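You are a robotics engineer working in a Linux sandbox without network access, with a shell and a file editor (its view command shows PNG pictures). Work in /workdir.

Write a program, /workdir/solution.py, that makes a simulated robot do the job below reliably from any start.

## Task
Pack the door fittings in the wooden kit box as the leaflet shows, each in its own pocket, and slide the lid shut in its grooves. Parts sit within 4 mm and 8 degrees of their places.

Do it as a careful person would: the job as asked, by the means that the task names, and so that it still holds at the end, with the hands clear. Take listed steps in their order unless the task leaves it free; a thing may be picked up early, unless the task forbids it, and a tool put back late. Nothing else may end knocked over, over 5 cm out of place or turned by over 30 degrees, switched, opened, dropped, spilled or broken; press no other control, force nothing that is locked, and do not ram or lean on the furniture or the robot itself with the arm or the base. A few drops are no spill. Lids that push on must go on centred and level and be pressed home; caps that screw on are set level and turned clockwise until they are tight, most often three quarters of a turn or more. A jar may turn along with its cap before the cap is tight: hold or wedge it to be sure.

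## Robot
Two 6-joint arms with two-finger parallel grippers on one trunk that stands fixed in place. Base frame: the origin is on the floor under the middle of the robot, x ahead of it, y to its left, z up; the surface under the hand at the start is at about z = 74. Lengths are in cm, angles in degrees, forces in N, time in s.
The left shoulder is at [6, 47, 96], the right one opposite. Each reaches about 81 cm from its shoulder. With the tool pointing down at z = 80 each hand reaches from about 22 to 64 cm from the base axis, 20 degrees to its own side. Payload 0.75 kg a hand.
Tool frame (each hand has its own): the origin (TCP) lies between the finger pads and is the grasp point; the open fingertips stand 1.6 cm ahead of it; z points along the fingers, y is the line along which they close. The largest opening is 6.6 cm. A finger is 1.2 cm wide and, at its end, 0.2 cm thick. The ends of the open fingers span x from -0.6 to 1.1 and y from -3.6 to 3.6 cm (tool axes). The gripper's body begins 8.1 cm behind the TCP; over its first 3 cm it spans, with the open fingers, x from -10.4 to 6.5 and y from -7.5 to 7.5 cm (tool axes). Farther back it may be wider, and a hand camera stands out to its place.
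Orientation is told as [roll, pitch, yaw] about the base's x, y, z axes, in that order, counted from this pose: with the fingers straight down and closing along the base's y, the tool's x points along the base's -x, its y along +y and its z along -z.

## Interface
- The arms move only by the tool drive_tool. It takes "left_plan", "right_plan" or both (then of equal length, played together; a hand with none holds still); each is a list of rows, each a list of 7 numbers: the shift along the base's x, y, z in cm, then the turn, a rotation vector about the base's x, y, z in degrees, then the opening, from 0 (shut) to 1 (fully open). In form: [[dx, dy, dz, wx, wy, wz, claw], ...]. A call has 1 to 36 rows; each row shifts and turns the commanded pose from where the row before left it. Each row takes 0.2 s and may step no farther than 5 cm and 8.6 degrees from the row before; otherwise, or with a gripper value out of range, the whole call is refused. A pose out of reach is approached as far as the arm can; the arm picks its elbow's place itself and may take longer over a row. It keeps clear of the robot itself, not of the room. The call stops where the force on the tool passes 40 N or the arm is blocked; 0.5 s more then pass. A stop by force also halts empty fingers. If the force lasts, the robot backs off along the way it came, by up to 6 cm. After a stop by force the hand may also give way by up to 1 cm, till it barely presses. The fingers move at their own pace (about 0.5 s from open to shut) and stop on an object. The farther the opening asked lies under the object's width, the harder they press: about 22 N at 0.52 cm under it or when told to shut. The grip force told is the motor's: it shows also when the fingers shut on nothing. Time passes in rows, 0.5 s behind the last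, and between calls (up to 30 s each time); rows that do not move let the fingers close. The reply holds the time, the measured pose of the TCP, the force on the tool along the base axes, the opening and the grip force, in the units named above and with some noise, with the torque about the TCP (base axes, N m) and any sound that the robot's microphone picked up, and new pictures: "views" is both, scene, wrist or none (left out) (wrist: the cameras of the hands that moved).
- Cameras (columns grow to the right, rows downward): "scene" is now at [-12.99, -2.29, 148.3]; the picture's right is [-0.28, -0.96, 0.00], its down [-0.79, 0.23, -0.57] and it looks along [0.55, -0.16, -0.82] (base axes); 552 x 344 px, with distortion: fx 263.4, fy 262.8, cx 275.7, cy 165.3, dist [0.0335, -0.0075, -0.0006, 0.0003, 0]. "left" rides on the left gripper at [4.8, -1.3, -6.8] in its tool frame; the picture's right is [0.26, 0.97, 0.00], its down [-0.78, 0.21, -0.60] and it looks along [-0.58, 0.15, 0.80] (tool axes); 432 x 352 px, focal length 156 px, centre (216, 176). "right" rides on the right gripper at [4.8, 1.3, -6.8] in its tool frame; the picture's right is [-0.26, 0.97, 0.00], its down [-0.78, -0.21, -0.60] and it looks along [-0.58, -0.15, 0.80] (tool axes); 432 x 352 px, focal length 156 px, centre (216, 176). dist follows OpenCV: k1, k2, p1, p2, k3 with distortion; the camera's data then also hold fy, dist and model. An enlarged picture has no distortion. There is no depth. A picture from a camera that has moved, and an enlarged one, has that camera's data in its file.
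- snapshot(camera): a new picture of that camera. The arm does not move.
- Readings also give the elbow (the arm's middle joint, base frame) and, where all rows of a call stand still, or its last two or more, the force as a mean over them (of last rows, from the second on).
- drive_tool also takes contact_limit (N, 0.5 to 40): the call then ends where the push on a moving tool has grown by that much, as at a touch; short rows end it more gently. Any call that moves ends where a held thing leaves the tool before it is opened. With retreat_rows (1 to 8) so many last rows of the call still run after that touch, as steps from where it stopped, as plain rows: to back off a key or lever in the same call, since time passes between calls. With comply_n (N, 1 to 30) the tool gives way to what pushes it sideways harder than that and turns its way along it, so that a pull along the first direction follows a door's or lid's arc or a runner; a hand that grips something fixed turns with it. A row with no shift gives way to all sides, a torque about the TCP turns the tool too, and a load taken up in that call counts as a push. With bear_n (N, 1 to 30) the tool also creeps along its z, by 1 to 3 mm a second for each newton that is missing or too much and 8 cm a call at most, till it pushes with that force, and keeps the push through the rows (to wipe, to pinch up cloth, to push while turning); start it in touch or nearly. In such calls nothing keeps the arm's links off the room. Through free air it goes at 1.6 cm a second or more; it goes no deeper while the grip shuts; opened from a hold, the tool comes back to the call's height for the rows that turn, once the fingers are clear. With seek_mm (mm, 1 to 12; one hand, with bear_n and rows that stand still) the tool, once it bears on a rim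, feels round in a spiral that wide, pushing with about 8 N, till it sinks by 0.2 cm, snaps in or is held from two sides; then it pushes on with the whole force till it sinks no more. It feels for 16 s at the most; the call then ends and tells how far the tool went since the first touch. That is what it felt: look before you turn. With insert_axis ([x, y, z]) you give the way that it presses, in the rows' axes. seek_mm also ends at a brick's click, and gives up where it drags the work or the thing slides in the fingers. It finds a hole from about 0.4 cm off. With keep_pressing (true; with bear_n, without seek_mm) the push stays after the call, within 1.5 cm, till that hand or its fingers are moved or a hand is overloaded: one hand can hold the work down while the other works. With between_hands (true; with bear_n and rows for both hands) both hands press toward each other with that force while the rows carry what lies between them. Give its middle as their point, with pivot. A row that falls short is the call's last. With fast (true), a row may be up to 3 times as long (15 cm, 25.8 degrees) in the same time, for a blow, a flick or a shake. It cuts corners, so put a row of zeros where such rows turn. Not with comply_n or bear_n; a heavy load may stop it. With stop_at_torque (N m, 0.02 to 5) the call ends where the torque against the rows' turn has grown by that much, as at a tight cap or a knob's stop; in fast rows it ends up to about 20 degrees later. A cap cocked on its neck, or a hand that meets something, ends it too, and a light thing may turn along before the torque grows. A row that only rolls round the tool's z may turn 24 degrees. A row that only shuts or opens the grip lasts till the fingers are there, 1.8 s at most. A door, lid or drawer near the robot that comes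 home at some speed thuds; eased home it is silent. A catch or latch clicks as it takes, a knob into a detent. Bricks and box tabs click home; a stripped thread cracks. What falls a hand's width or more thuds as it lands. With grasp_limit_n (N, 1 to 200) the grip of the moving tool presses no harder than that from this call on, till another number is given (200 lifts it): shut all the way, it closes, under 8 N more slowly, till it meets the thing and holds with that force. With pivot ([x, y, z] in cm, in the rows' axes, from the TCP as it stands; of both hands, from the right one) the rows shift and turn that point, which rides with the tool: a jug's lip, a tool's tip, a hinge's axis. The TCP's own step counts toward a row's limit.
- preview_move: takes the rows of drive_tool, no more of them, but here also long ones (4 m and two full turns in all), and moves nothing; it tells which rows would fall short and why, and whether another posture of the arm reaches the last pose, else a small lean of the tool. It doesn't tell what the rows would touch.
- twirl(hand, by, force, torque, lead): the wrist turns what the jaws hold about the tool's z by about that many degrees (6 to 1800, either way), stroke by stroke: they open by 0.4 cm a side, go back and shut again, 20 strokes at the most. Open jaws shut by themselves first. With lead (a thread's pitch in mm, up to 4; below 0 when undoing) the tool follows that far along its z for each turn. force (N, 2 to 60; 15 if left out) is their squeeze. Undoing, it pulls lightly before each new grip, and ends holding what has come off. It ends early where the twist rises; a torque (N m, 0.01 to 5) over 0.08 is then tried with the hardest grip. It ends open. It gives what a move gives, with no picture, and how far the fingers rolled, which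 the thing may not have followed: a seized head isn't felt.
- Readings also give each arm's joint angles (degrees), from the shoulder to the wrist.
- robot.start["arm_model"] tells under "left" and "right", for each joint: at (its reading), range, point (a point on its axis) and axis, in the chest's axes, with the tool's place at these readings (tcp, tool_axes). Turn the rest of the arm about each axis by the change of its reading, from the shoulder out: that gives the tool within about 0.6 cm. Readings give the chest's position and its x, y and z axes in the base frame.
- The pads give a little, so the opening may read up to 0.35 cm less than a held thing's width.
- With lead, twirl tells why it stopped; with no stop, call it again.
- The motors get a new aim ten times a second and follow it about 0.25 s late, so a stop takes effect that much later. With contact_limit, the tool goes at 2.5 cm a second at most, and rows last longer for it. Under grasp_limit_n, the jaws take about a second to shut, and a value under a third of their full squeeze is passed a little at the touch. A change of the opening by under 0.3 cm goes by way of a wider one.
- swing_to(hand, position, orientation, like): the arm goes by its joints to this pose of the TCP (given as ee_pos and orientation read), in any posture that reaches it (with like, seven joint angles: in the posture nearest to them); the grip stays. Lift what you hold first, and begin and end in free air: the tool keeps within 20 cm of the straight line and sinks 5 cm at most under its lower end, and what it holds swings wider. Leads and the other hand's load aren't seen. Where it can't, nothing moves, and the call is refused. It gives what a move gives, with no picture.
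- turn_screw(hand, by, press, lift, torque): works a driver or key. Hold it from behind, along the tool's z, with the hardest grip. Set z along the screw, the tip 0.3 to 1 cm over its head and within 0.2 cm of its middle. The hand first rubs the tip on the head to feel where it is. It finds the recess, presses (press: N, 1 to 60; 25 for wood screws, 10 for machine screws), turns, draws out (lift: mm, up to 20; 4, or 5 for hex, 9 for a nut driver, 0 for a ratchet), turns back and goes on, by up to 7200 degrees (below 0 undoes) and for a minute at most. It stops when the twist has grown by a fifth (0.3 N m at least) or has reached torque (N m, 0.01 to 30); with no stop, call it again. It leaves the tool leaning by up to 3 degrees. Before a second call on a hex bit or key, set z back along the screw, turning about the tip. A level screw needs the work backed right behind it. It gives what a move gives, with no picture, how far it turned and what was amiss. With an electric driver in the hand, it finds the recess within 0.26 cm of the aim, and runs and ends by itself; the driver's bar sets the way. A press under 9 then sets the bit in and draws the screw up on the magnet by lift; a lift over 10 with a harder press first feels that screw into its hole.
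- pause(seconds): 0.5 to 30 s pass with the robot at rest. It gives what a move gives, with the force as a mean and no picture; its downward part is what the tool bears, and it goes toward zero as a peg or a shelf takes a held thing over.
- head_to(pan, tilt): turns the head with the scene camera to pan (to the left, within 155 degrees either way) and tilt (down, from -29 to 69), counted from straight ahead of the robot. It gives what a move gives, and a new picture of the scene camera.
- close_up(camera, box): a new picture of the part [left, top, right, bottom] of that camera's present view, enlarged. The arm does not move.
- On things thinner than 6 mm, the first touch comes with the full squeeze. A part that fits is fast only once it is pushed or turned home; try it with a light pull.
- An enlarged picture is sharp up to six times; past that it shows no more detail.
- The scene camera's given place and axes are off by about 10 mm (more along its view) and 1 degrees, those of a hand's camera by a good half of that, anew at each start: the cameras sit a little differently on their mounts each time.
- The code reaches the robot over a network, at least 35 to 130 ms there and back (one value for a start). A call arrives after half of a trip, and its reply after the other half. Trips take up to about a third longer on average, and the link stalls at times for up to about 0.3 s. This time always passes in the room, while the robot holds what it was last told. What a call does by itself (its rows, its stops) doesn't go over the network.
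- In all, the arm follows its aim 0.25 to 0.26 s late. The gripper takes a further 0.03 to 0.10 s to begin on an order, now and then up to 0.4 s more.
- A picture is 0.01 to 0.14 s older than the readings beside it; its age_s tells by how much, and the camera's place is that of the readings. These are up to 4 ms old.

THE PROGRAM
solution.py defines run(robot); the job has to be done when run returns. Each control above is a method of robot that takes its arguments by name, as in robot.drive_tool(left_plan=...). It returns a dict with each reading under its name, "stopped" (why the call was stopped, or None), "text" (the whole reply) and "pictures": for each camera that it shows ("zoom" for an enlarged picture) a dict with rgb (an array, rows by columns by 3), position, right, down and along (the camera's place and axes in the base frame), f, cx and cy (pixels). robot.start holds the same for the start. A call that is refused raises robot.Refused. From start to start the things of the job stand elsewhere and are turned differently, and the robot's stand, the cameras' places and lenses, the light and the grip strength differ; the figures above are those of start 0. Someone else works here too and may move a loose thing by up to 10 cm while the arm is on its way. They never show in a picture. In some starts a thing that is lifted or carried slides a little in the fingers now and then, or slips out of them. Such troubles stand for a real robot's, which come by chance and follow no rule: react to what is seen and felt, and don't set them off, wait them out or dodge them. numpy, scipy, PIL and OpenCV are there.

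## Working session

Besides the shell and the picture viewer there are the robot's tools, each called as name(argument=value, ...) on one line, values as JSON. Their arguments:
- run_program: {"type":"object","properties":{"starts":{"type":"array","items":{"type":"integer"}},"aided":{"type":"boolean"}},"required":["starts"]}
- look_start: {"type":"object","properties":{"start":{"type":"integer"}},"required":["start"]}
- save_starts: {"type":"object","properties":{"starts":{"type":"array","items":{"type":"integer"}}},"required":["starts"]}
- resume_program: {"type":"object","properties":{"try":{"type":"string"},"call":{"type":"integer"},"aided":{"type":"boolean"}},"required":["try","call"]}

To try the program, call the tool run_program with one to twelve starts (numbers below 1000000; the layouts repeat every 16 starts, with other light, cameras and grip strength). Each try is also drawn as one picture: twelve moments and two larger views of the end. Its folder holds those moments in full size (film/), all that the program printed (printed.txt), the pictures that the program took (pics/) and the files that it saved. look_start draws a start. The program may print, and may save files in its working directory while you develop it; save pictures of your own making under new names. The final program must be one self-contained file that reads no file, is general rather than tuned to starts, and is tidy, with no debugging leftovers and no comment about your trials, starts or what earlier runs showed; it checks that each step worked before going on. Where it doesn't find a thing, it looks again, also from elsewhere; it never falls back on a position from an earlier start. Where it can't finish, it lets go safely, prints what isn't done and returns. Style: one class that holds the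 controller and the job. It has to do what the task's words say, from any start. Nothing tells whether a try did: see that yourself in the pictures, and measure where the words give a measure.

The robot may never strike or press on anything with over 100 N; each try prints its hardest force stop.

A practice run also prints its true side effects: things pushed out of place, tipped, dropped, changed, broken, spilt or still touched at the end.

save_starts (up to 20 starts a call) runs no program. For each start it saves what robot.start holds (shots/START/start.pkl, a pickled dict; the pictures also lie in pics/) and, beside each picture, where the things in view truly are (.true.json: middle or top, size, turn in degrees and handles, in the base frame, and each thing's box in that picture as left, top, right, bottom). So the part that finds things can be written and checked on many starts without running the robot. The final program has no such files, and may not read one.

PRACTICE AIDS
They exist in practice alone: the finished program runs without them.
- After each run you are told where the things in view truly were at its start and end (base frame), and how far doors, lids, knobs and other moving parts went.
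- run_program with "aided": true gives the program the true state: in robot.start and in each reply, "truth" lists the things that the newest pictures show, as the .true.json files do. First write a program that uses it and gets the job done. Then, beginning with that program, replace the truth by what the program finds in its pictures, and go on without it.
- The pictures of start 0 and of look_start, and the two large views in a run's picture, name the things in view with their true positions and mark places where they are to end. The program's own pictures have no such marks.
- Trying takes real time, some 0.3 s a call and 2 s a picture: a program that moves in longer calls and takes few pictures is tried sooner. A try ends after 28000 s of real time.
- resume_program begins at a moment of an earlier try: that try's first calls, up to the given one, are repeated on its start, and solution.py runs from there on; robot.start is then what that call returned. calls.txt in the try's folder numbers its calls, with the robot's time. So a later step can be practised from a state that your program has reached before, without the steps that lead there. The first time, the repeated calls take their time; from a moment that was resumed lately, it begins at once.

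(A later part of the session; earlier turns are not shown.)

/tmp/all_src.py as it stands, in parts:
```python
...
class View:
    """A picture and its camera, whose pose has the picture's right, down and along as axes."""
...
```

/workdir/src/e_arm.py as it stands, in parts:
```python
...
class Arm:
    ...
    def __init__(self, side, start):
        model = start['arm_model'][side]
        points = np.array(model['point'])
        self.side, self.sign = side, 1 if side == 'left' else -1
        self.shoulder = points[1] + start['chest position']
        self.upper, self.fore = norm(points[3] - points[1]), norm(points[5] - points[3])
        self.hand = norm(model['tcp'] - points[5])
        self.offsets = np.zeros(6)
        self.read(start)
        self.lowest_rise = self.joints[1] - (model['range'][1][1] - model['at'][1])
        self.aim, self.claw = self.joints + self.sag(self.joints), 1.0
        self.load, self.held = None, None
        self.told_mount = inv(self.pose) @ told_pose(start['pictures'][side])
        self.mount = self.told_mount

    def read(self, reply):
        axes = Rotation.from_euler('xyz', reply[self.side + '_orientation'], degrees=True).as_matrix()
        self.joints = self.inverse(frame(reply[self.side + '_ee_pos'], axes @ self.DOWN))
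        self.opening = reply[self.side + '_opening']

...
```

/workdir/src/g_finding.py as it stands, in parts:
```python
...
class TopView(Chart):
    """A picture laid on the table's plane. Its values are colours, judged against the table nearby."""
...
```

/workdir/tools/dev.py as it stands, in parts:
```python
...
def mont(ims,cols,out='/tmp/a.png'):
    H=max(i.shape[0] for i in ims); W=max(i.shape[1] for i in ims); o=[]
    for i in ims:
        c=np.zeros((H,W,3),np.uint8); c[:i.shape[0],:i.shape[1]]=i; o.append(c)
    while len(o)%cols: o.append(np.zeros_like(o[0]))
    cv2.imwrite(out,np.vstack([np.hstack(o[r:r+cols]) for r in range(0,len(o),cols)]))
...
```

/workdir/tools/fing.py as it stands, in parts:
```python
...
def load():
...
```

```bash
cd /workdir; cat src/j_handling.py src/k_job.py exp/dev.py exp/e4.py exp/e5.py tools/dev.py
```

```text
    def calibrate(self):
        """Shows the box and the lid to each hand's camera from several sides, to learn the arms' errors."""
        marks = [(thing, self.calibration.mark(thing.pose)) for thing in (self.box, self.lid)]
        for arm in self.arms:
            bearing, good = heading(self.lid.place - arm.shoulder), 0
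            for ahead, aside, z, turn, lean in ((0, 10, 94, 0, 10), (6, 10, 89, 35, 15), (2, 12, 88, -55, 0),
                                                (4, 10, 87, -125, -10), (-3, 12, 86, 115, 10),
                                                (6, 6, 88, 5, 32), (2, 8, 85, 45, -15)):
                goal = frame((self.lid.place[0] + ahead, aside * arm.sign, z),
                             tool_axes(bearing + arm.sign * turn, lean))
                self.travel(arm, arm.raised(self.aloft(arm, goal), 0), opening=6.6, look=True)
                view, doubt = self.look(arm), (1.0, 0.7, 0.5, 0.3)[min(good, 3)]
                for thing, mark in marks:
                    spread = spread_about(arm.pose, thing.pose, doubt * np.repeat([1.2, 2.5], 3))
                    fit = Fit([view], thing.kind.shape, thing.pose, spread, self.backdrop(arm, thing))
                    if fit.share > 0.6 and fit.found > 100:
                        self.calibration.add(arm, mark, fit)
                        good += 1
                if good:
                    self.calibration.solve()
                    for thing, mark in marks:
                        thing.pose = self.calibration.place(mark)
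            if good < 5:
                raise Trouble(f'the {arm.side} camera does not find the box and the lid')
            view = View(view.picture, arm.camera)
            close = self.look_closer(arm, view, arm.pose[:3, 3], 2)
            fit = Fit([view, close], fingers_shape(arm.opening), arm.pose,
                      spread_about(arm.pose, arm.pose, (0.1, 0.1, 0.15, 0.5, 0.5, 1.0)))
            if fit.share > 0.5:
                self.calibration.add_fingers(arm, fit)
                self.calibration.solve()
            self.park(arm)
        for thing, mark in marks:
            thing.pose = self.calibration.place(mark)

    # ------------------------------------------------------------ planning

    def ground(self, thing, middle, half=20.0):
        """The heights round a place, leaving one thing out."""
        others = [other for other in self.things if other is not thing and norm(other.place - middle) < half + 25]
        return Ground(others, self.clutter, middle, half)

    def site(self, thing, poses, grip=None, fussy=1.0, half=20.0):
        """What it would cost to hold a thing at these poses: with any grip, or with one arm's present one."""
        kind, poses = thing.kind, np.array(poses)
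        ground = self.ground(thing, poses[:, :3, 3].mean(0), half)
        if grip is None:
            return Site(self.arms, poses[:, None] @ kind.turns, kind.grips, kind.widths, ground, fussy)
        return Site([grip], poses[:, None] @ kind.turns, inv(grip.held)[None], np.array([grip.opening]), ground, fussy)

    def free_spots(self, thing, barred=()):
        """Spots with room for a thing and a hand, and how much room there is at each."""
        free = (self.bare.values > 0).astype(np.uint8)
        outlines = [carry(other.pose, other.kind.shape.corners) for other in self.things if other is not thing]
        for outline in outlines + list(barred):
            cells = np.round((outline[:, 1::-1] - self.bare.low[::-1]) / self.bare.cell).astype(np.int32)
            cv2.fillConvexPoly(free, cv2.convexHull(cells), 0)
        room = self.bare.cell * ndimage.distance_transform_edt(np.pad(free, 1))[1:-1, 1:-1]
        enough = room > thing.kind.radius + 1.2
        return self.bare.spots()[enough], room[enough]

    def stages(self, thing, barred=()):
        """Places on the table where a part can be put down, near either arm or between the two."""
        spots, room = self.free_spots(thing, barred)
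        left, right = (norm(spots - arm.shoulder[:2]) for arm in self.arms)
        base = 0.1 * norm(spots - thing.place[:2]) + 2.5 * np.maximum(thing.kind.radius + 4.5 - room, 0)
        chosen = []
        for demerit in (np.abs(left - 45), np.abs(right - 45), np.maximum(left, right),
                        np.maximum(left - 6, right + 6), np.maximum(left + 6, right - 6)) * 2:
            demerit = demerit + base + sum(1000 * (norm(spots - spot) < 6) for spot in chosen)
            if len(spots) and demerit.min() < 500:
                chosen.append(spots[demerit.argmin()])
        kind = thing.kind
        present = max(kind.rests, key=lambda rest: ((rest @ kind.turns)[:, 2, :3] @ thing.pose[2, :3]).max())
        rests = [kind.rests[0]] + ([] if present is kind.rests[0] else [present])
        return [self.site(thing, [flat(x, y, TABLE_Z, yaw) @ rest for rest in rests
                                  for yaw in range(0, 360, 360 if kind.axis == 2 and rest[2, 2] == 1 else 30)])
                for x, y in chosen]

    def plan(self, thing, end, stages=()):
        """The best move. As a last resort the jaws come down askew, and turn the part as they shut."""
        kind, ground = thing.kind, self.ground(thing, thing.place)
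        for skew in (0,) if kind.axis == 2 or not stages else (0, 15, -15, 30, -30):
            poses = nudged(thing.pose, np.r_[np.zeros(5), skew]) @ kind.turns
            start = Site(self.arms, poses[None], kind.grips, kind.widths + abs(skew) / 12, ground)
            move = Move(self.arms, kind, start, end, stages)
            move.cost += abs(skew) / 3
            if skew == 0 or move.cost < best.cost:
                best = move
            if best.cost < 20:
                break
        return best

    # ------------------------------------------------------------ handling

    def rested(self, kind, seen):
        """The pose of a thing as it must lie on the table, from one seen with a camera's small errors."""
        for rest in kind.rests:
            for up in (rest @ kind.turns)[:, 2, :3]:
                upright = seen[:3, :3] @ up
                if angle_between(upright, UP) < 3 and abs(seen[2, 3] - TABLE_Z - rest[2, 3]) < 0.45:
                    return frame((*seen[:2, 3], TABLE_Z + rest[2, 3]),
                                 rot(np.degrees(np.cross(upright, UP))) @ seen[:3, :3])
        return seen

    def sight(self, arm, thing, wide, doubt=1.0, closely=True):
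        """Finds a thing in the hand camera's view near where it is thought to be. Returns the pose seen."""
        kind, small = thing.kind, thing.kind.radius < 5
        view = self.look_closer(arm, wide, thing.place, 2.2 if kind is SCREW else 3) if small and closely else wide
        turn = 0.01 if kind.axis == 2 and thing.pose[2, 2] ** 2 > 0.96 else 5 if small else 1
        spread = spread_about(frame(thing.place), thing.pose, (0.5 * doubt, 0.5 * doubt, 0.2, 0.5, 0.5, turn * doubt))
        fit = Fit([view], kind.shape, thing.pose, spread, self.backdrop(arm, thing))
        if fit.share < 0.45 or fit.found < 25:
            raise Trouble(f'the {kind.name} is not where it was')
        seen = kind.levelled(fit.pose)
        thing.pose = self.rested(kind, seen)
        return seen

    def sight_neighbours(self, arm, thing, wide):
        """Corrects the poses of the things that the fingers will come near."""
        for other in self.things:
            if (other is not thing and other.seat is None and thing.kind.radius < 5
                    and norm(other.place - thing.place) < other.kind.radius + 5.5):
                with contextlib.suppress(Trouble):
                    self.sight(arm, other, wide, closely=False)

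    def lookout(self, arm, thing, tool):
        """The pose above a grip from which the open hand sees the thing without touching anything."""
        ground = self.ground(None, thing.place)
        tool = shifted(tool, UP * max(ground.lift(carry(tool, hand_at(6.6))) + 1.2, 4.0))
        return arm.raised(tool, 0)

    def take(self, thing, end, stages=()):
        """Looks at a thing from close by and grips it so that it can go on to the end. Returns the move."""
        move, seen, arm = self.plan(thing, end, stages), None, None
        for _ in range(4):
            if not np.isfinite(move.cost):
                raise Trouble(f'there is no way to grip the {thing.kind.name}')
            tool = move.start @ move.grip
            if arm is move.arm and norm(gap(tool, arm.pose)[3:]) < 32 and norm(gap(tool, arm.pose)[:2]) < 3:
                break
            arm = move.arm
            self.park(self.right if arm is self.left else self.left)
            self.travel(arm, self.lookout(arm, thing, tool), opening=6.6, look=True)
            wide = self.look(arm)
            seen = self.sight(arm, thing, wide)
            self.sight_neighbours(arm, thing, wide)
            move = self.plan(thing, end, stages)
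        else:
            raise Trouble(f'no steady view of the {thing.kind.name}')
        seen = seen @ inv(thing.pose) @ move.start
        self.grip(arm, thing, seen, move)
        return move

    def grip(self, arm, thing, seen, move):
        """Lowers the hand round a thing at the pose seen and shuts it."""
        tool = seen @ move.grip
        spare = move.opening - move.width
        above = shifted(tool, UP * (arm.pose[2, 3] - tool[2, 3]))
        path = np.vstack([self.line(arm, above, 2.0), self.line(arm, tool, 1.5, above)])
        self.follow(arm, path, opening=move.opening)
        self.settle(arm, tool, (0.3, 0.3 * spare, 0.17))
        if arm.pose[2, 3] > tool[2, 3] + 0.45:
            raise Trouble(f'the fingers do not get round the {thing.kind.name}')
        self.set_opening(arm, 0)
        if not -0.45 < arm.opening - move.width < 0.3:
            raise Trouble(f'the fingers missed the {thing.kind.name}')
        planned = inv(move.grip)
        arm.load, arm.held = thing, nudged(planned, gap(inv(arm.pose) @ seen, planned) * [1, 0, 1, 0, 1, 0])

    def check_grip(self, arm, wide):
        """Measures how the part lies in the fingers."""
        thing = arm.load
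        guess, pinch = arm.pose @ arm.held, arm.pose @ frame(PINCH)
        thing.pose = guess
        view = self.look_closer(arm, wide, thing.place, 1.6 if thing.kind is SCREW else 2.5)
        for sizes, enough in (((0.15, 0.04, 0.15, 0.7, 3, 1), 0.6), ((0.7, 0.05, 0.7, 1, 15, 2), 0.45)):
            fit = Fit([view], thing.kind.shape, guess, spread_about(pinch, guess, sizes), self.backdrop(arm, thing))
            if fit.share > enough:
                arm.held = inv(arm.pose) @ fit.pose
                return True
        return False

    def let_go(self, arm):
        """Opens the jaws a little and lifts the hand clear of what it held."""
        thing, arm.load = arm.load, None
        thing.pose = arm.pose @ arm.held
        self.set_opening(arm, arm.opening + SLACK + 0.15)
        self.follow(arm, self.line(arm, self.aloft(arm, arm.pose)), look=True)

    def set_down(self, arm, goal):
        """Carries the load to a pose on the table and leaves it there."""
        thing = arm.load
        self.travel(arm, self.aloft(arm, goal @ inv(arm.held)), look=thing.kind.radius < 5)
        if thing.kind.radius < 5:
            self.check_grip(arm, self.look(arm))
        tool = goal @ inv(arm.held)
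        self.follow(arm, self.line(arm, shifted(tool, -0.25 * UP), 2.0), free=False)
        if arm.pose[2, 3] > tool[2, 3] + 0.1:
            self.follow(arm, self.line(arm, shifted(tool, -0.5 * UP), 1.0), free=False)
        self.let_go(arm)
        thing.pose = self.rested(thing.kind, thing.pose)

    # ------------------------------------------------------------ the job

    def set_lid_aside(self):
        """Lays the lid on a free stretch of the table, to make room for the box."""
        board = rectangle(-14.45, 14.45, -8.9, 8.9)
        raise NotImplementedError

    def station(self):
        """Where the box should stand for both arms to reach into it, and the parts that are in its way."""
        rows = np.flatnonzero(self.bare.at(np.c_[np.arange(10, 60, 0.5), np.full(100, self.box.place[1])]))
        x = max(10 + 0.5 * rows[0] + 8.5, 35.0)
        yaw = 90 * np.sign(yaw_of(self.box.pose))
        best = None
        for y in self.box.place[1] + np.arange(-14.0, 14.1):
            goal = flat(x, y, TABLE_Z, yaw)
            swept = np.vstack([carry(pose, block(-15, 15, -9.4, 9.4, 0, 1)) for pose in (self.box.pose, goal)])
            hull = cv2.convexHull(swept[:, :2].astype(np.float32))
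            gaps = {thing: -max(cv2.pointPolygonTest(hull, tuple(corner), True)
                                for corner in carry(thing.pose, thing.kind.shape.corners)[::3, :2].tolist())
                    for thing in self.things if thing is not self.box}
            blockers = [thing for thing in gaps if gaps[thing] < (-0.5 if thing.kind is RACK else 0.6)]
            cost = (0.25 * (y + 2 * np.sign(yaw)) ** 2 / 4 + sum(np.clip(2 - room, 0, 1.5) for room in gaps.values())
                    + sum(100 if thing.kind in (RACK, LID) else 3 for thing in blockers))
            if best is None or cost < best[0]:
                best = cost, goal, blockers, swept
        return best[1:]

    def draw_box(self):
        """Draws the box towards the robot by its nearer wall."""
        goal, blockers, swept = self.station()
        move = self.take(self.box, self.site(self.box, [goal], half=32))
        arm = move.arm
        self.follow(arm, self.line(arm, shifted(goal @ inv(arm.held), 0.1 * UP), 1.5), free=False)
        self.let_go(arm)
        self.box.pose = flat(*self.box.place[:2], TABLE_Z, yaw_of(self.box.pose))
        self.sight(arm, self.box, self.look(arm), 3)

    def find_box(self, arm, wide, doubt=1.0):
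        """The box as a hand's camera sees it. The parts in it go along with it."""
        seen = self.sight(arm, self.box, wide, doubt)
        self.box.pose = flat(*seen[:2, 3], TABLE_Z, yaw_of(seen))
        for thing in self.things:
            if thing.seat is not None:
                thing.pose = self.box.pose @ thing.seat
        return seen

    def bring_over(self, arm, seat, goal):
        """Holds the load just above its pocket. Returns the tool's pose for the part seated."""
        thing = arm.load
        self.travel(arm, self.aloft(arm, goal @ inv(arm.held)), look=True)
        wide = self.look(arm)
        seen = self.find_box(arm, wide)
        self.check_grip(arm, wide)
        site = self.site(thing, [self.box.pose @ seat], arm)
        if not np.isfinite(site.costs.min()):
            raise Trouble(f'the {thing.kind.name} lies badly in the fingers')
        own = inv(self.box.pose) @ site.pose(0, 0, 0)
        depth = FOAM_TOP - carry(seat, thing.kind.shape.corners)[:, 2].min()
        low = shifted(seen @ own @ inv(arm.held), UP * (depth + 0.6))
        above = arm.raised(shifted(low, UP * (arm.pose[2, 3] - low[2, 3])), 0)
        self.follow(arm, np.vstack([self.line(arm, above, 2.0), self.line(arm, low, 1.5, above)]), look=True)
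        wide = self.look(arm)
        seen = self.find_box(arm, wide, 0.3)
        self.check_grip(arm, wide)
        return seen @ own @ inv(arm.held), depth

    def insert(self, arm, tool, depth):
        raise NotImplementedError

    def pack(self, kind, seat):
        """Puts one part in its pocket."""
        for _ in range(4):
            end = self.site(Thing(kind, seat), [self.box.pose @ seat], fussy=2.0)
            loose = [thing for thing in self.things if thing.kind is kind and thing.seat is None]
            thing = min(loose, key=lambda thing: self.plan(thing, end).cost)
            stages = self.stages(thing) if self.plan(thing, end).cost > 1.5 * Move.REGRIP else ()
            move = self.take(thing, end, stages)
            if not move.final:
                self.set_down(move.arm, move.goal)
                continue
            self.insert(move.arm, *self.bring_over(move.arm, seat, move.goal))
            self.let_go(move.arm)
            thing.seat, thing.pose = seat, self.box.pose @ seat
            return
import pickle, time, json, os, io, traceback
np.set_printoptions(suppress=True,precision=2,linewidth=190)
CFG=json.load(open('/workdir/dev.json'))
OUT=open('out.txt','w'); os.makedirs('dbg',exist_ok=True)
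class Rec:
    def __init__(s,robot): s.r=robot; s.start=robot.start; s.Refused=robot.Refused; s.log=[]; s.n=0; s.last=robot.start; s.truth=robot.start.get('truth')
    def __getattr__(s,n):
        f=getattr(s.r,n)
        def g(**kw):
            r=f(**kw); s.n+=1; s.log.append((s.n,n,kw,{k:v for k,v in r.items() if k!='pictures'}))
            if 'left_ee_pos' in r: s.last=r
            if r.get('truth'): s.truth=r['truth']
            if r['stopped']: say('  STOP',r['stopped'])
            return r
        return g
R=None
def say(*a): print(f"[{R.n} {R.last['t']:.0f}]",*a,file=OUT); OUT.flush()
KINDS=[BOX,LID,RACK,SCREW,GUIDE,DISC,STOP,WAX,SPACER]
class PK(pickle.Pickler):
    def persistent_id(s,o):
        if isinstance(o,Kind): return ('k',KINDS.index(o))
        if isinstance(o,type) and globals().get(o.__name__) is o and o.__module__==__name__: return ('c',o.__name__)
class UP_(pickle.Unpickler):
    def persistent_load(s,p): return KINDS[p[1]] if p[0]=='k' else globals()[p[1]]
def small(v): return dict({k:x for k,x in v.picture.items() if k!='rgb'},rgb=np.clip(v.rgb+.5,0,255).astype(np.uint8)),v.pose
_Fit=Fit; FITS=[0]
class Fit(_Fit):
    def __init__(s,views,shape,guess,spread,others=(),**kw):
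        t0=time.process_time(); super().__init__(views,shape,guess,spread,others,**kw); FITS[0]+=1
        name=lambda sh:next((KINDS.index(k) for k in KINDS if k.shape is sh),None)
        n=name(shape); s.tag=f"{R.n:03d}_{FITS[0]:03d}_{'fingers' if n is None else KINDS[n].name.split()[-1]}"
        if CFG.get('fits',1) and views[0].size[0]<600:
            op=lambda sh:2*sh.pieces[0].corners[:,1].min()
            pickle.dump(([small(v) for v in views],n if n is not None else float(op(shape)),guess,s.spread,[(name(sh) if name(sh) is not None else float(op(sh)),p) for sh,p in others],s.pose),open(f'dbg/{s.tag}.pkl','wb'))
            say('    fit',s.tag,f'{s.share:.2f}',s.found,gap(s.pose,guess))
def kind_of(t): return [x for x in KINDS if x.name in t['name']][0]
def checkpoint(k,*extra):
    PK(open(f'dbg/ck{R.n}.pkl','wb')).dump(({a:b for a,b in k.__dict__.items() if a not in('robot','picture')},extra)); say('CK',R.n,*[e for e in extra if isinstance(e,(str,int))])
def traced(name,show=None):
    f=getattr(KitPacker,name)
    def g(self,*a,**kw):
        r=f(self,*a,**kw)
        if show: say('  '+name,show(self,r,*a))
        return r
    setattr(KitPacker,name,g)
tilt=lambda T:int(angle_between(T[:3,2],-UP))
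traced('grip',lambda s,r,arm,th,seen,m:f"{th.kind.name} at {th.place} {arm.side} cost {m.cost:.1f} tilt {tilt(arm.pose)} final {m.final} op {m.opening:.1f}->{arm.opening} held-plan {gap(arm.held,inv(m.grip))}")
traced('settle',lambda s,r,arm,goal,*a:f"miss(tool) {gap(goal,arm.pose)[:3]@goal[:3,:3]} {gap(goal,arm.pose)[3:]}")
_ov=KitPacker.overview
def _overview(self,*a):
    v=_ov(self,*a); p,pose=small(v); cv2.imwrite(f'dbg/over{R.n}.png',p.pop('rgb')[:,:,::-1]); pickle.dump((p,pose),open(f'dbg/over{R.n}.pkl','wb')); return v
KitPacker.overview=_overview
def true_of(k,thing):
    T=[t for t in (R.truth or []) if kind_of(t) is thing.kind]
    return min(T,key=lambda t:norm(np.array(t['centre'])-thing.place)) if T else None
def resume(k):
    d,extra=UP_(open(CFG['ck'],'rb')).load(); k.__dict__.update(d); R.n=int(CFG['ck'].split('ck')[-1][:-4]); return extra
def run(robot):
    global R
    R=Rec(robot); t0=time.time()
    try: main(R)
    except BaseException: say(traceback.format_exc()[-900:]); print('EXC',traceback.format_exc()[-150:])
    finally: pickle.dump(R.log,open('dbg/log.pkl','wb')); say('END real',round(time.time()-t0),'cpu',round(time.process_time()))
RACKS={59.1:(53.98,21.81,-98.4),61.1:(53.27,22.52,-89.7),64.5:(58.31,17.5,-90),55.8:(48.65,33.4,-89),58.9:(53.38,22.52,-90.2),60.8:(49.56,21.88,-76.3),54.5:(48.09,32.9,-90),58.0:(53.16,32.56,-89.6)}
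def aided_survey(k):
    k.overview()
    for t in R.truth:
        kind=kind_of(t); P=flat(*t['centre'][:2],74,t['yaw'])@kind.rests[0]
        if kind is SCREW and t['centre'][2]>74.8: P=flat(*t['centre'],t['yaw'])
        k.things.append(Thing(kind,P))
    k.box,k.lid=[[t for t in k.things if t.kind is x][0] for x in(BOX,LID)]
    r=RACKS.get(round(k.box.place[0],1))
    if r: k.things.append(Thing(RACK,flat(*r[:2],74,r[2])))
    k.clutter=Chart((0,-130),(100,70),.25,74); k.bare=Chart((10,-130),(90,70),.25,0); s=k.bare.spots(); b=k.box.place
    k.bare.values[(s[...,0]>k.lid.place[0]-11)&(s[...,0]<b[0]+12)&(s[...,1]<b[1]+38)&(s[...,1]>b[1]-42)]=1
    s=k.clutter.spots(); k.clutter.values[(s[...,0]>b[0]+14)&(np.abs(s[...,1]-b[1])<20)]=100
def insert(self,arm,tool,depth):
    checkpoint(self,'insert',arm.side,tool,depth); mode=CFG.get('mode',0)
    rel=lambda:gap(arm.pose,tool)
    say('  hover',rel())
    above=shifted(tool,UP*(depth+.3))
    self.follow(arm,np.vstack([self.line(arm,above,1.0),self.line(arm,shifted(tool,-.1*UP),.5,above)]),free=False); say('  land',rel(),R.last[arm.side+'_wrist_force'])
    for i in range(3):
        if rel()[2]<.3: break
        r=self.send(arm,np.array([arm.aim]*2),bear_n=6,seek_mm=3,insert_axis=[0,0,-1]); say('  seek',rel(),r['text'][:260].replace('\n',' '))
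KitPacker.insert=insert
def main(R):
    k=KitPacker(R); first=0
    if CFG.get('ck'): first=resume(k)[1]
    else:
        for a in k.arms: k.park(a)
        aided_survey(k); b=k.box.place.copy(); e=k.lid.place[0]-11
        k.calibrate(); say('cal',k.calibration.errors,k.box.place,k.lid.place)
        m=k.take(k.lid,k.site(k.lid,[flat(e+1.5,b[1]-77,74,-90)],half=32)); k.set_down(m.arm,m.goal)
        k.draw_box(); say('box',k.box.place,yaw_of(k.box.pose),true_of(k,k.box))
        for a in k.arms: k.park(a)
        k.overview()
    for i,(kind,seat) in list(enumerate(SEATS))[first:]:
        checkpoint(k,'pack',i); k.pack(kind,seat)
        th=[t for t in k.things if t.seat is seat][0]; t=true_of(k,th); bx=true_of(k,k.box)
        if t and bx: say('RESULT',kind.name,carry(inv(flat(*bx['centre'][:2],74,bx['yaw'])),t['centre'])-seat[:3,3],t['yaw']-bx['yaw'],t['tilt'])
    for a in k.arms: k.park(a)
    checkpoint(k,'lid',14); k.overview()
def main(R):
    k=KitPacker(R)
    for a in k.arms: k.park(a)
    k.overview(); pickle.dump(R.truth,open('dbg/truth.pkl','wb'))
    pickle.dump(R.head_to(pan=-35,tilt=50)['pictures']['scene'],open('dbg/side.pkl','wb'))
import sys, glob, json, pickle, os, time
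sys.path.insert(0,'/workdir')
open('/tmp/all_src.py','w').write(_s:=''.join(open(_f).read() for _f in sorted(glob.glob('/workdir/src/[a-z]_*.py'))))
exec(compile(_s,'/tmp/all_src.py','exec'),globals())
np.set_printoptions(suppress=True,precision=2,linewidth=170)
def loadpic(f):
    c=json.load(open(f[:-4]+'.json')); c['rgb']=cv2.imread(f)[:,:,::-1]; return c
def draw(view,items,sc=2,gain=1.0,im=None):
    if im is None:
        im=cv2.resize((255*(view.rgb[:,:,::-1]/255)**(1/gain)).astype(np.uint8),None,fx=sc,fy=sc,interpolation=cv2.INTER_CUBIC)
    for shape,pose,others in items:
        o=Outline(view,shape,pose,others,3000)
        if len(o.points)==0: continue
        px=view.project(carry(pose,o.points)); off,st=o.search(px,2)
        for p,a,b in zip(px,off,st):
            cv2.circle(im,(int((p[0]*sc-.5)*16),int((p[1]*sc-.5)*16)),10,(0,255,0) if abs(a)<1.2 and b>.2 else (0,0,255),-1,cv2.LINE_AA,4)
    return im
def mont(ims,cols,out='/tmp/a.png'):
    H=max(i.shape[0] for i in ims); W=max(i.shape[1] for i in ims); o=[]
    for i in ims:
        c=np.zeros((H,W,3),np.uint8); c[:i.shape[0],:i.shape[1]]=i; o.append(c)
    while len(o)%cols: o.append(np.zeros_like(o[0]))
    cv2.imwrite(out,np.vstack([np.hstack(o[r:r+cols]) for r in range(0,len(o),cols)]))
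R0=np.diag([-1.,1,-1])
def tcp(r,h): return frame(r[h+'_ee_pos'],Rotation.from_euler('xyz',r[h+'_orientation'],degrees=True).as_matrix()@R0)
```

```bash
cd /workdir; ls runs/ runs/013_start0 runs/013_start0/dbg; python3 -c "
import pickle
t=pickle.load(open('runs/013_start0/dbg/truth.pkl','rb'))
for x in t: print(x)
"; python3 -c "
import cv2
im=cv2.imread('/workdir/runs/013_start0/dbg/over7.png'); print(im.shape)"
```

```text
runs/:
002_start0
003_start0
003_start1
003_start2
003_start3
003_start4
003_start5
003_start6
003_start7
004_start0
005_start0
006_start0
007_start0
007_start3
008_start3
009_start3
010_start3
011_start4
011_start7
012_start11
012_start5
013_start0
013_start1
013_start12
013_start2
013_start6
013_start9

runs/013_start0:
calls.txt
dbg
film
film.png
out.txt
pics
printed.txt
solution.py

runs/013_start0/dbg:
log.pkl
over7.pkl
over7.png
side.pkl
truth.pkl
{'name': 'wooden kit box', 'centre': [59.1, -4.6, 77.4], 'size': [30.0, 18.8, 6.9], 'yaw': -87.0, 'tilt': 0, 'foot_top_z': [74.0, 80.9]}
{'name': 'sliding lid', 'centre': [36.0, -5.3, 75.2], 'size': [28.9, 17.8, 2.4], 'yaw': -91.0, 'tilt': 0, 'foot_top_z': [74.0, 76.4]}
{'name': 'wall spacer', 'centre': [29.4, 29.0, 75.9], 'size': [2.6, 2.6, 3.8], 'yaw': -141.0, 'tilt': 0, 'foot_top_z': [74.0, 77.8]}
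{'name': 'wall spacer', 'centre': [34.7, 28.0, 75.9], 'size': [2.6, 2.6, 3.8], 'yaw': -63.0, 'tilt': 0, 'foot_top_z': [74.0, 77.8]}
{'name': 'wall spacer', 'centre': [28.2, 12.9, 75.9], 'size': [2.6, 2.6, 3.8], 'yaw': 19.0, 'tilt': 0, 'foot_top_z': [74.0, 77.8]}
{'name': 'wall spacer', 'centre': [40.1, 25.1, 75.9], 'size': [2.6, 2.6, 3.8], 'yaw': -42.0, 'tilt': 0, 'foot_top_z': [74.0, 77.8]}
{'name': 'coach screw', 'centre': [54.6, 25.0, 75.2], 'size': [1.7, 7.6, 1.4], 'yaw': 173.0, 'tilt': 60, 'foot_top_z': [73.9, 76.4]}
{'name': 'coach screw', 'centre': [43.0, 16.6, 74.6], 'size': [1.7, 7.6, 1.4], 'yaw': 124.0, 'tilt': 2, 'foot_top_z': [73.7, 75.5]}
{'name': 'coach screw', 'centre': [57.6, 32.1, 74.6], 'size': [1.7, 7.6, 1.4], 'yaw': -91.0, 'tilt': 2, 'foot_top_z': [73.7, 75.5]}
{'name': 'coach screw', 'centre': [60.5, 13.4, 74.6], 'size': [1.7, 7.6, 1.4], 'yaw': 89.0, 'tilt': 2, 'foot_top_z': [73.7, 75.5]}
{'name': 'track stop', 'centre': [40.0, -32.8, 75.8], 'size': [4.6, 2.4, 3.6], 'yaw': -47.0, 'tilt': 0, 'foot_top_z': [74.0, 77.6]}
{'name': 'track stop', 'centre': [32.8, -35.4, 75.8], 'size': [4.6, 2.4, 3.6], 'yaw': -106.0, 'tilt': 0, 'foot_top_z': [74.0, 77.6]}
{'name': 'anti-jump disc', 'centre': [56.2, -25.3, 74.9], 'size': [3.4, 3.4, 1.8], 'yaw': 16.0, 'tilt': 0, 'foot_top_z': [74.0, 75.8]}
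{'name': 'anti-jump disc', 'centre': [58.2, -35.0, 74.9], 'size': [3.4, 3.4, 1.8], 'yaw': -40.0, 'tilt': 0, 'foot_top_z': [74.0, 75.8]}
{'name': 'floor guide', 'centre': [70.1, -43.5, 75.7], 'size': [2.4, 4.4, 3.4], 'yaw': -75.0, 'tilt': 0, 'foot_top_z': [74.0, 77.4]}
{'name': 'wax pot', 'centre': [66.6, -24.4, 76.3], 'size': [3.1, 3.1, 4.6], 'yaw': 95.0, 'tilt': 0, 'foot_top_z': [74.0, 78.6]}
(1032, 1656, 3)
```

View /workdir/runs/013_start0/dbg/over7.png

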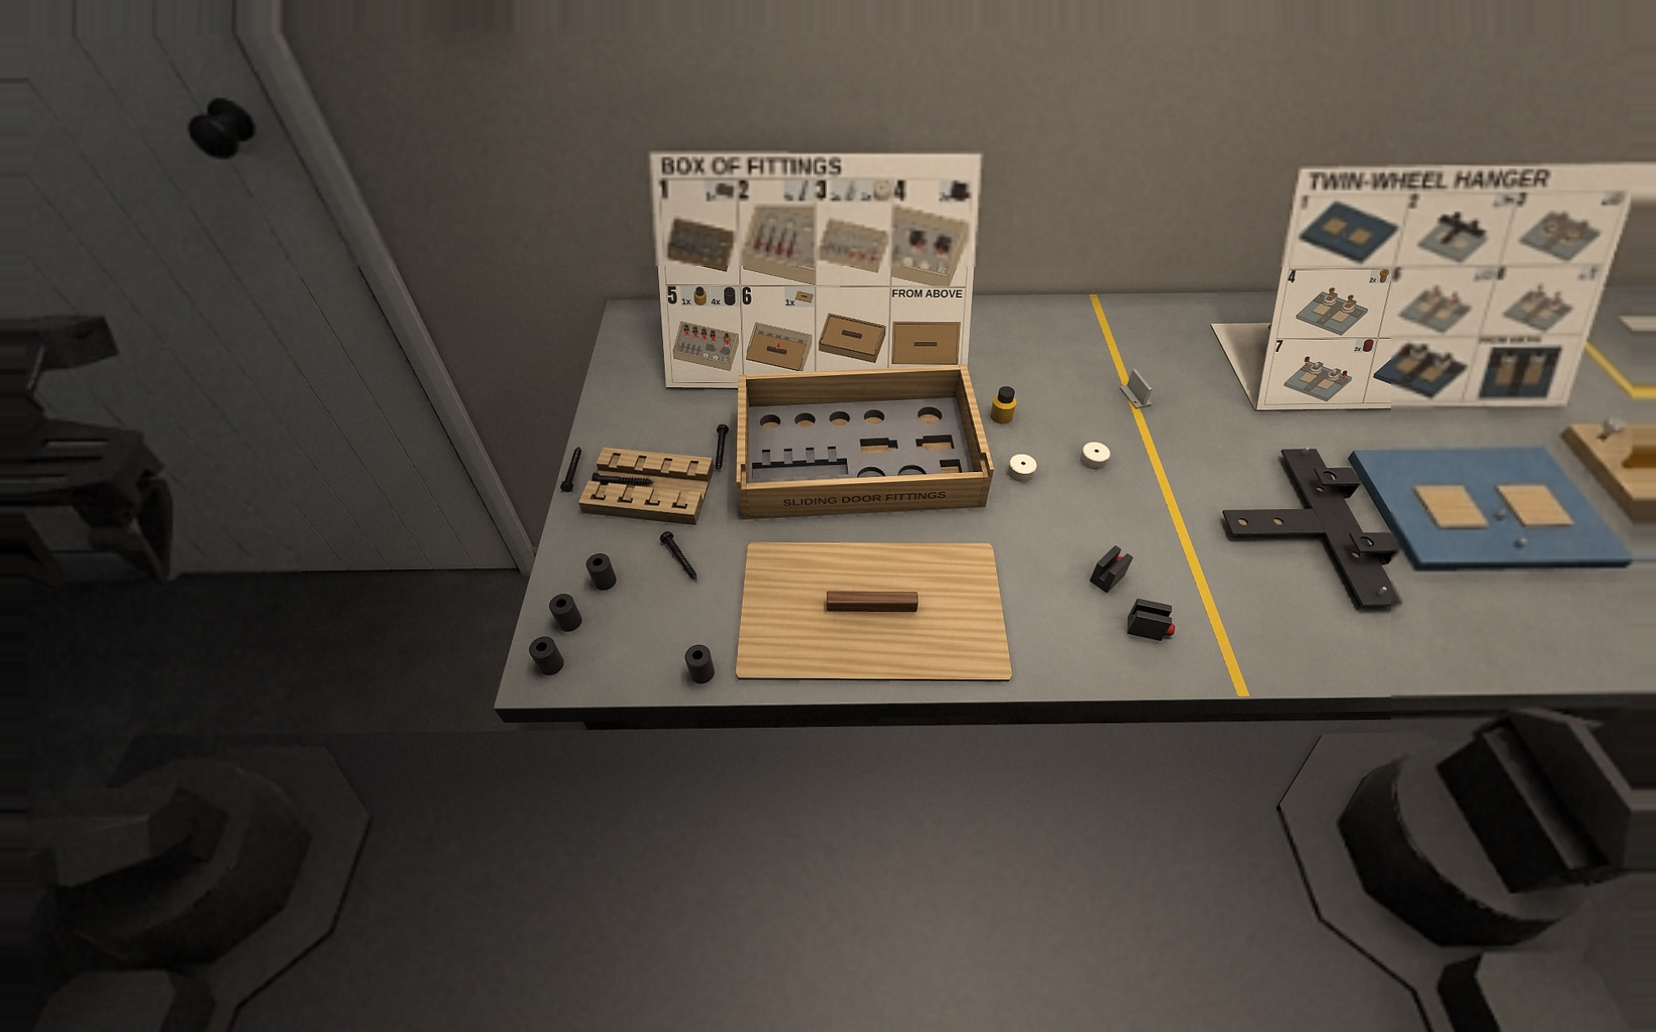

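```bash
cd /workdir; cat > tools/tv.py <<'EOF'
exec(open('/workdir/tools/dev.py').read())
def over(f):
    p,pose=pickle.load(open(f+'.pkl','rb')); p['rgb']=cv2.imread(f+'.png')[:,:,::-1]; return View(p,pose)
PAL=np.array([[128,128,128],[0,0,0],[255,255,255],[60,140,200],[0,255,255],[0,0,255],[255,80,0]],np.uint8)
show=lambda a:np.ascontiguousarray(a[::-1,::-1])
if __name__=='__main__':
  ims=[]
  for n in (0,1,2,6,9,12):
    v=over(f'/workdir/runs/013_start{n}/dbg/over7'); t0=time.time()
    T=TopView(v,(15,-100),(90,55),.25); print(time.time()-t0)
    im=PAL[T.values]; im[T.bare]=(90,170,90); im[~T.table]//=2
    ims+=[show(np.clip(T.rgb[:,:,::-1],0,255).astype(np.uint8)),show(im)]
  mont(ims,2)
EOF
python3 tools/tv.py
```

```text
0.16425156593322754
0.12663960456848145
0.14229226112365723
0.1653118133544922
0.1378636360168457
0.12403273582458496
```

View /tmp/a.png

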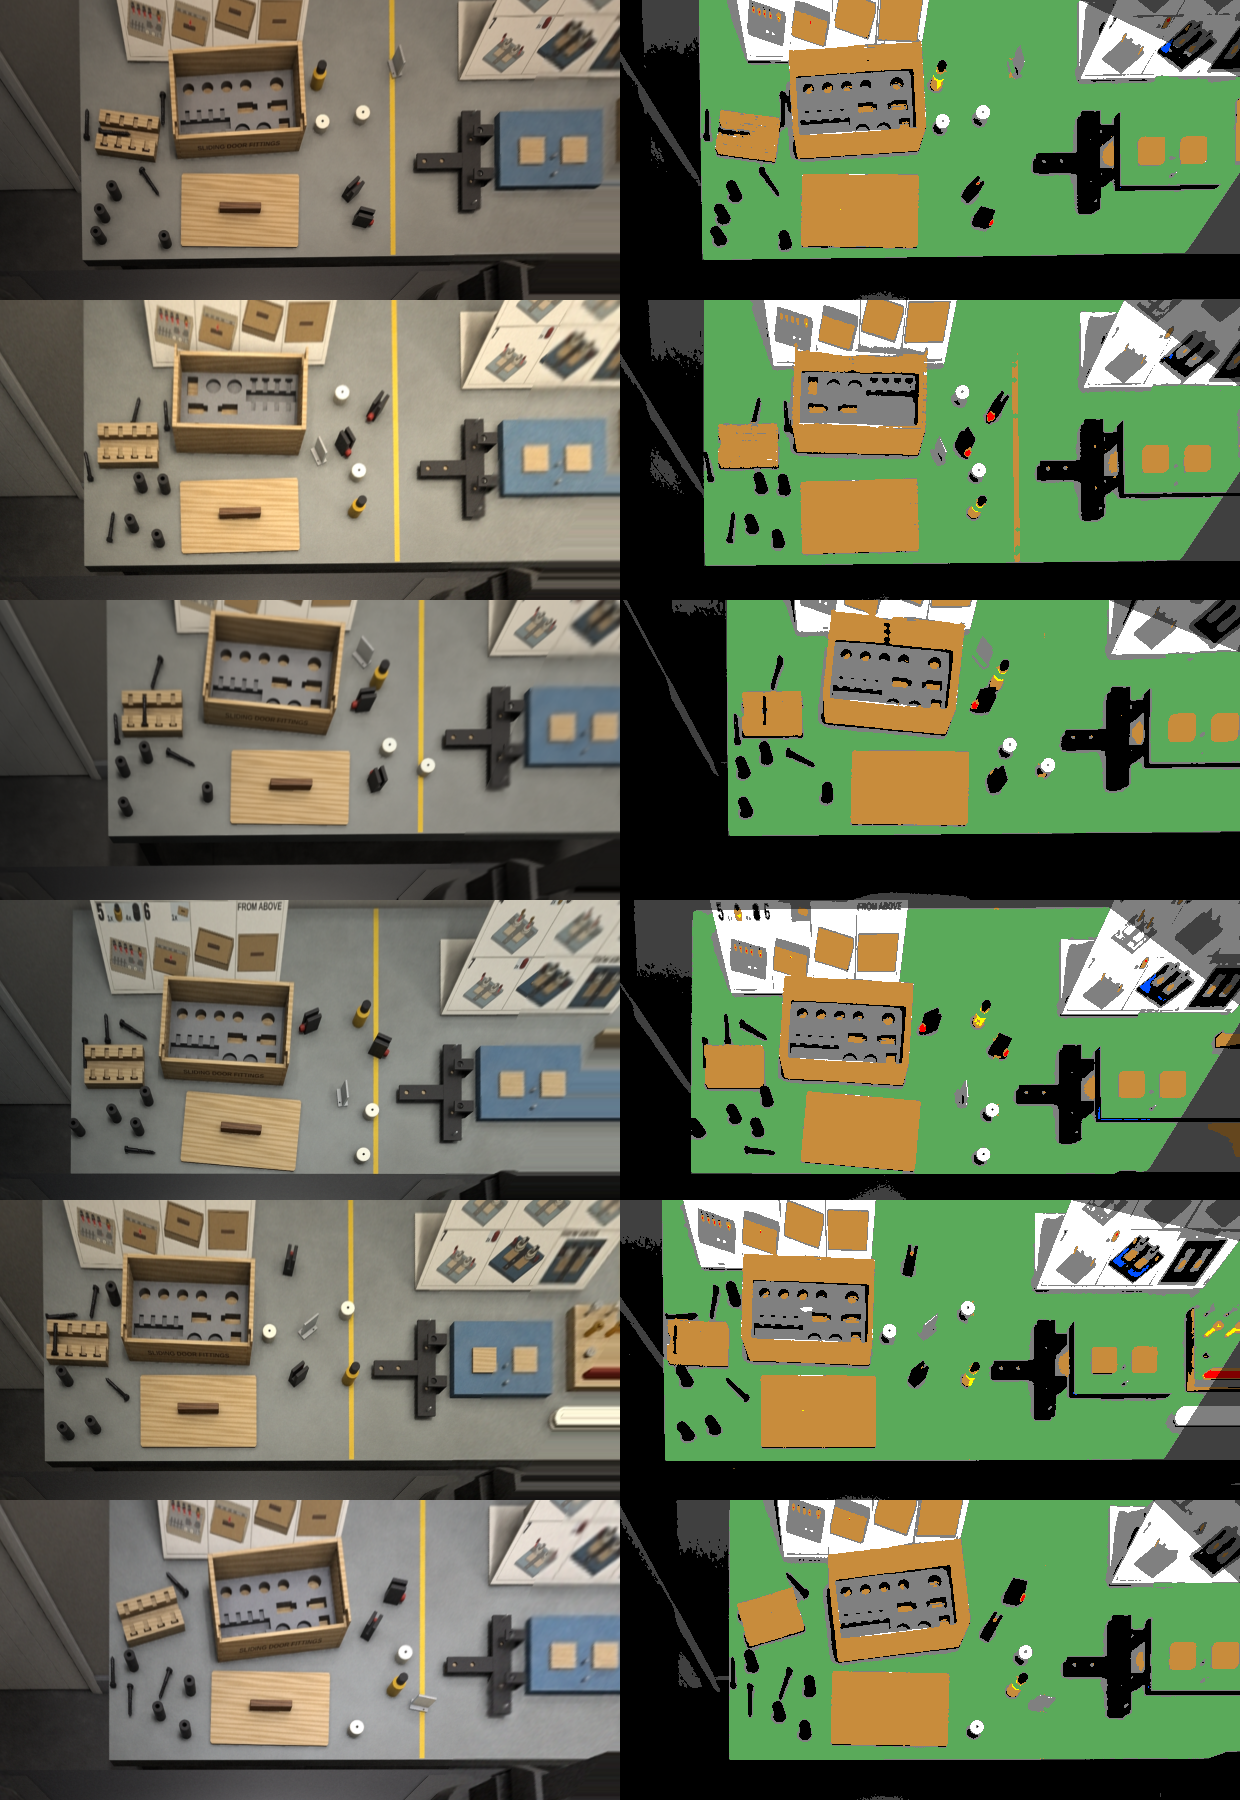

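```bash
cd /workdir; cat > /tmp/t.py <<'EOF'
exec(open('/workdir/tools/tv.py').read().split("if __name__")[0])
ims=[]
for n in (0,1,2,6,9,12):
    p=pickle.load(open(f'/workdir/runs/013_start{n}/dbg/side.pkl','rb')); v=View(p)
    T=TopView(v,(15,-130),(70,0),.25)
    ims+=[np.ascontiguousarray(p['rgb'][:,:,::-1]),show(np.clip(T.rgb[:,:,::-1],0,255).astype(np.uint8))]
    print(n,p['position'],p['along'],p['f'])
mont(ims[:2]+ims[6:10],2)
pts={0:dict(table=(330,230),line=(392,200),blue=(505,150),lid=(200,190),wall=(230,143),foam=(240,103),wax=(318,82),white=(363,109),red=(367,222),leaf=(270,18)),
1:dict(table=(330,230),line=(397,200),blue=(510,170),lid=(200,190),wall=(230,140),foam=(280,120),wax=(356,212),white=(358,167),red=(345,152),leaf=(270,18)),
9:dict(table=(300,230),line=(351,210),blue=(462,160),lid=(160,190),wall=(135,152),foam=(190,106),wax=(349,180),white=(269,128),red=(290,60),leaf=(200,18)),
12:dict(table=(300,150),line=(422,100),blue=(530,175),lid=(230,185),wall=(230,148),foam=(280,95),wax=(396,191),white=(405,149),red=(392,98),leaf=(250,10))}
for n,P in pts.items():
    v=over(f'/workdir/runs/013_start{n}/dbg/over7'); T=TopView(v,(15,-100),(90,55),.25); im=show(T.rgb); t=im[P['table'][1],P['table'][0]]
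    print(n,t,{k:(im[y,x]/t).round(2).tolist() for k,(x,y) in P.items()}.__repr__().replace('0000000',''))
EOF
python3 /tmp/t.py | sed -E 's/([0-9]\.[0-9]{2})[0-9]+/\1/g'
```

```text
0 [-13.6   -4.96 149.05] [ 0.53 -0.37 -0.77] 263.4
1 [-13.59  -4.96 149.05] [ 0.53 -0.37 -0.77] 263.1
2 [-13.6   -4.98 149.04] [ 0.53 -0.37 -0.77] 229.9
6 [-13.58  -4.97 149.07] [ 0.53 -0.37 -0.77] 284.6
9 [-13.6   -4.98 149.06] [ 0.53 -0.37 -0.77] 277.3
12 [-13.6   -4.95 149.04] [ 0.53 -0.37 -0.77] 228.6
0 [147.38 139.33 125.94] {'table': [1.0, 1.0, 1.0], 'line': [1.52, 1.26, 0.41], 'blue': [0.62, 0.75, 0.94], 'lid': [1.25, 1.04, 0.77], 'wall': [0.55, 0.41, 0.28], 'foam': [0.31, 0.28, 0.27], 'wax': [0.63, 0.49, 0.18], 'white': [1.69, 1.70, 1.62], 'red': [0.15, 0.15, 0.14], 'leaf': [0.88, 0.69, 0.5]}
1 [188.11 180.74 161.52] {'table': [1.0, 1.0, 1.0], 'line': [1.36, 1.26, 0.51], 'blue': [0.64, 0.81, 0.97], 'lid': [1.17, 0.98, 0.73], 'wall': [0.5, 0.45, 0.28], 'foam': [0.87, 0.87, 0.88], 'wax': [0.50, 0.45, 0.17], 'white': [1.36, 1.40, 1.58], 'red': [0.43, 0.18, 0.15], 'leaf': [0.92, 0.75, 0.50]}
9 [153.18 153.36 142.74] {'table': [1.0, 1.0, 1.0], 'line': [1.54, 1.25, 0.43], 'blue': [0.66, 0.81, 0.99], 'lid': [1.25, 1.04, 0.80], 'wall': [0.43, 0.34, 0.23], 'foam': [0.86, 0.83, 0.87], 'wax': [0.56, 0.43, 0.17], 'white': [1.62, 1.61, 1.60], 'red': [0.25, 0.23, 0.23], 'leaf': [0.86, 0.68, 0.47]}
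12 [75.1  60.44 41.  ] {'table': [1.0, 1.0, 1.0], 'line': [3.34, 3.50, 1.78], 'blue': [0.85, 1.38, 2.51], 'lid': [2.75, 2.86, 3.20], 'wall': [1.44, 1.39, 1.39], 'foam': [2.01, 2.48, 3.80], 'wax': [1.28, 1.27, 0.91], 'white': [3.34, 4.15, 6.11], 'red': [0.43, 0.54, 0.81], 'leaf': [2.56, 3.03, 4.15]}
```

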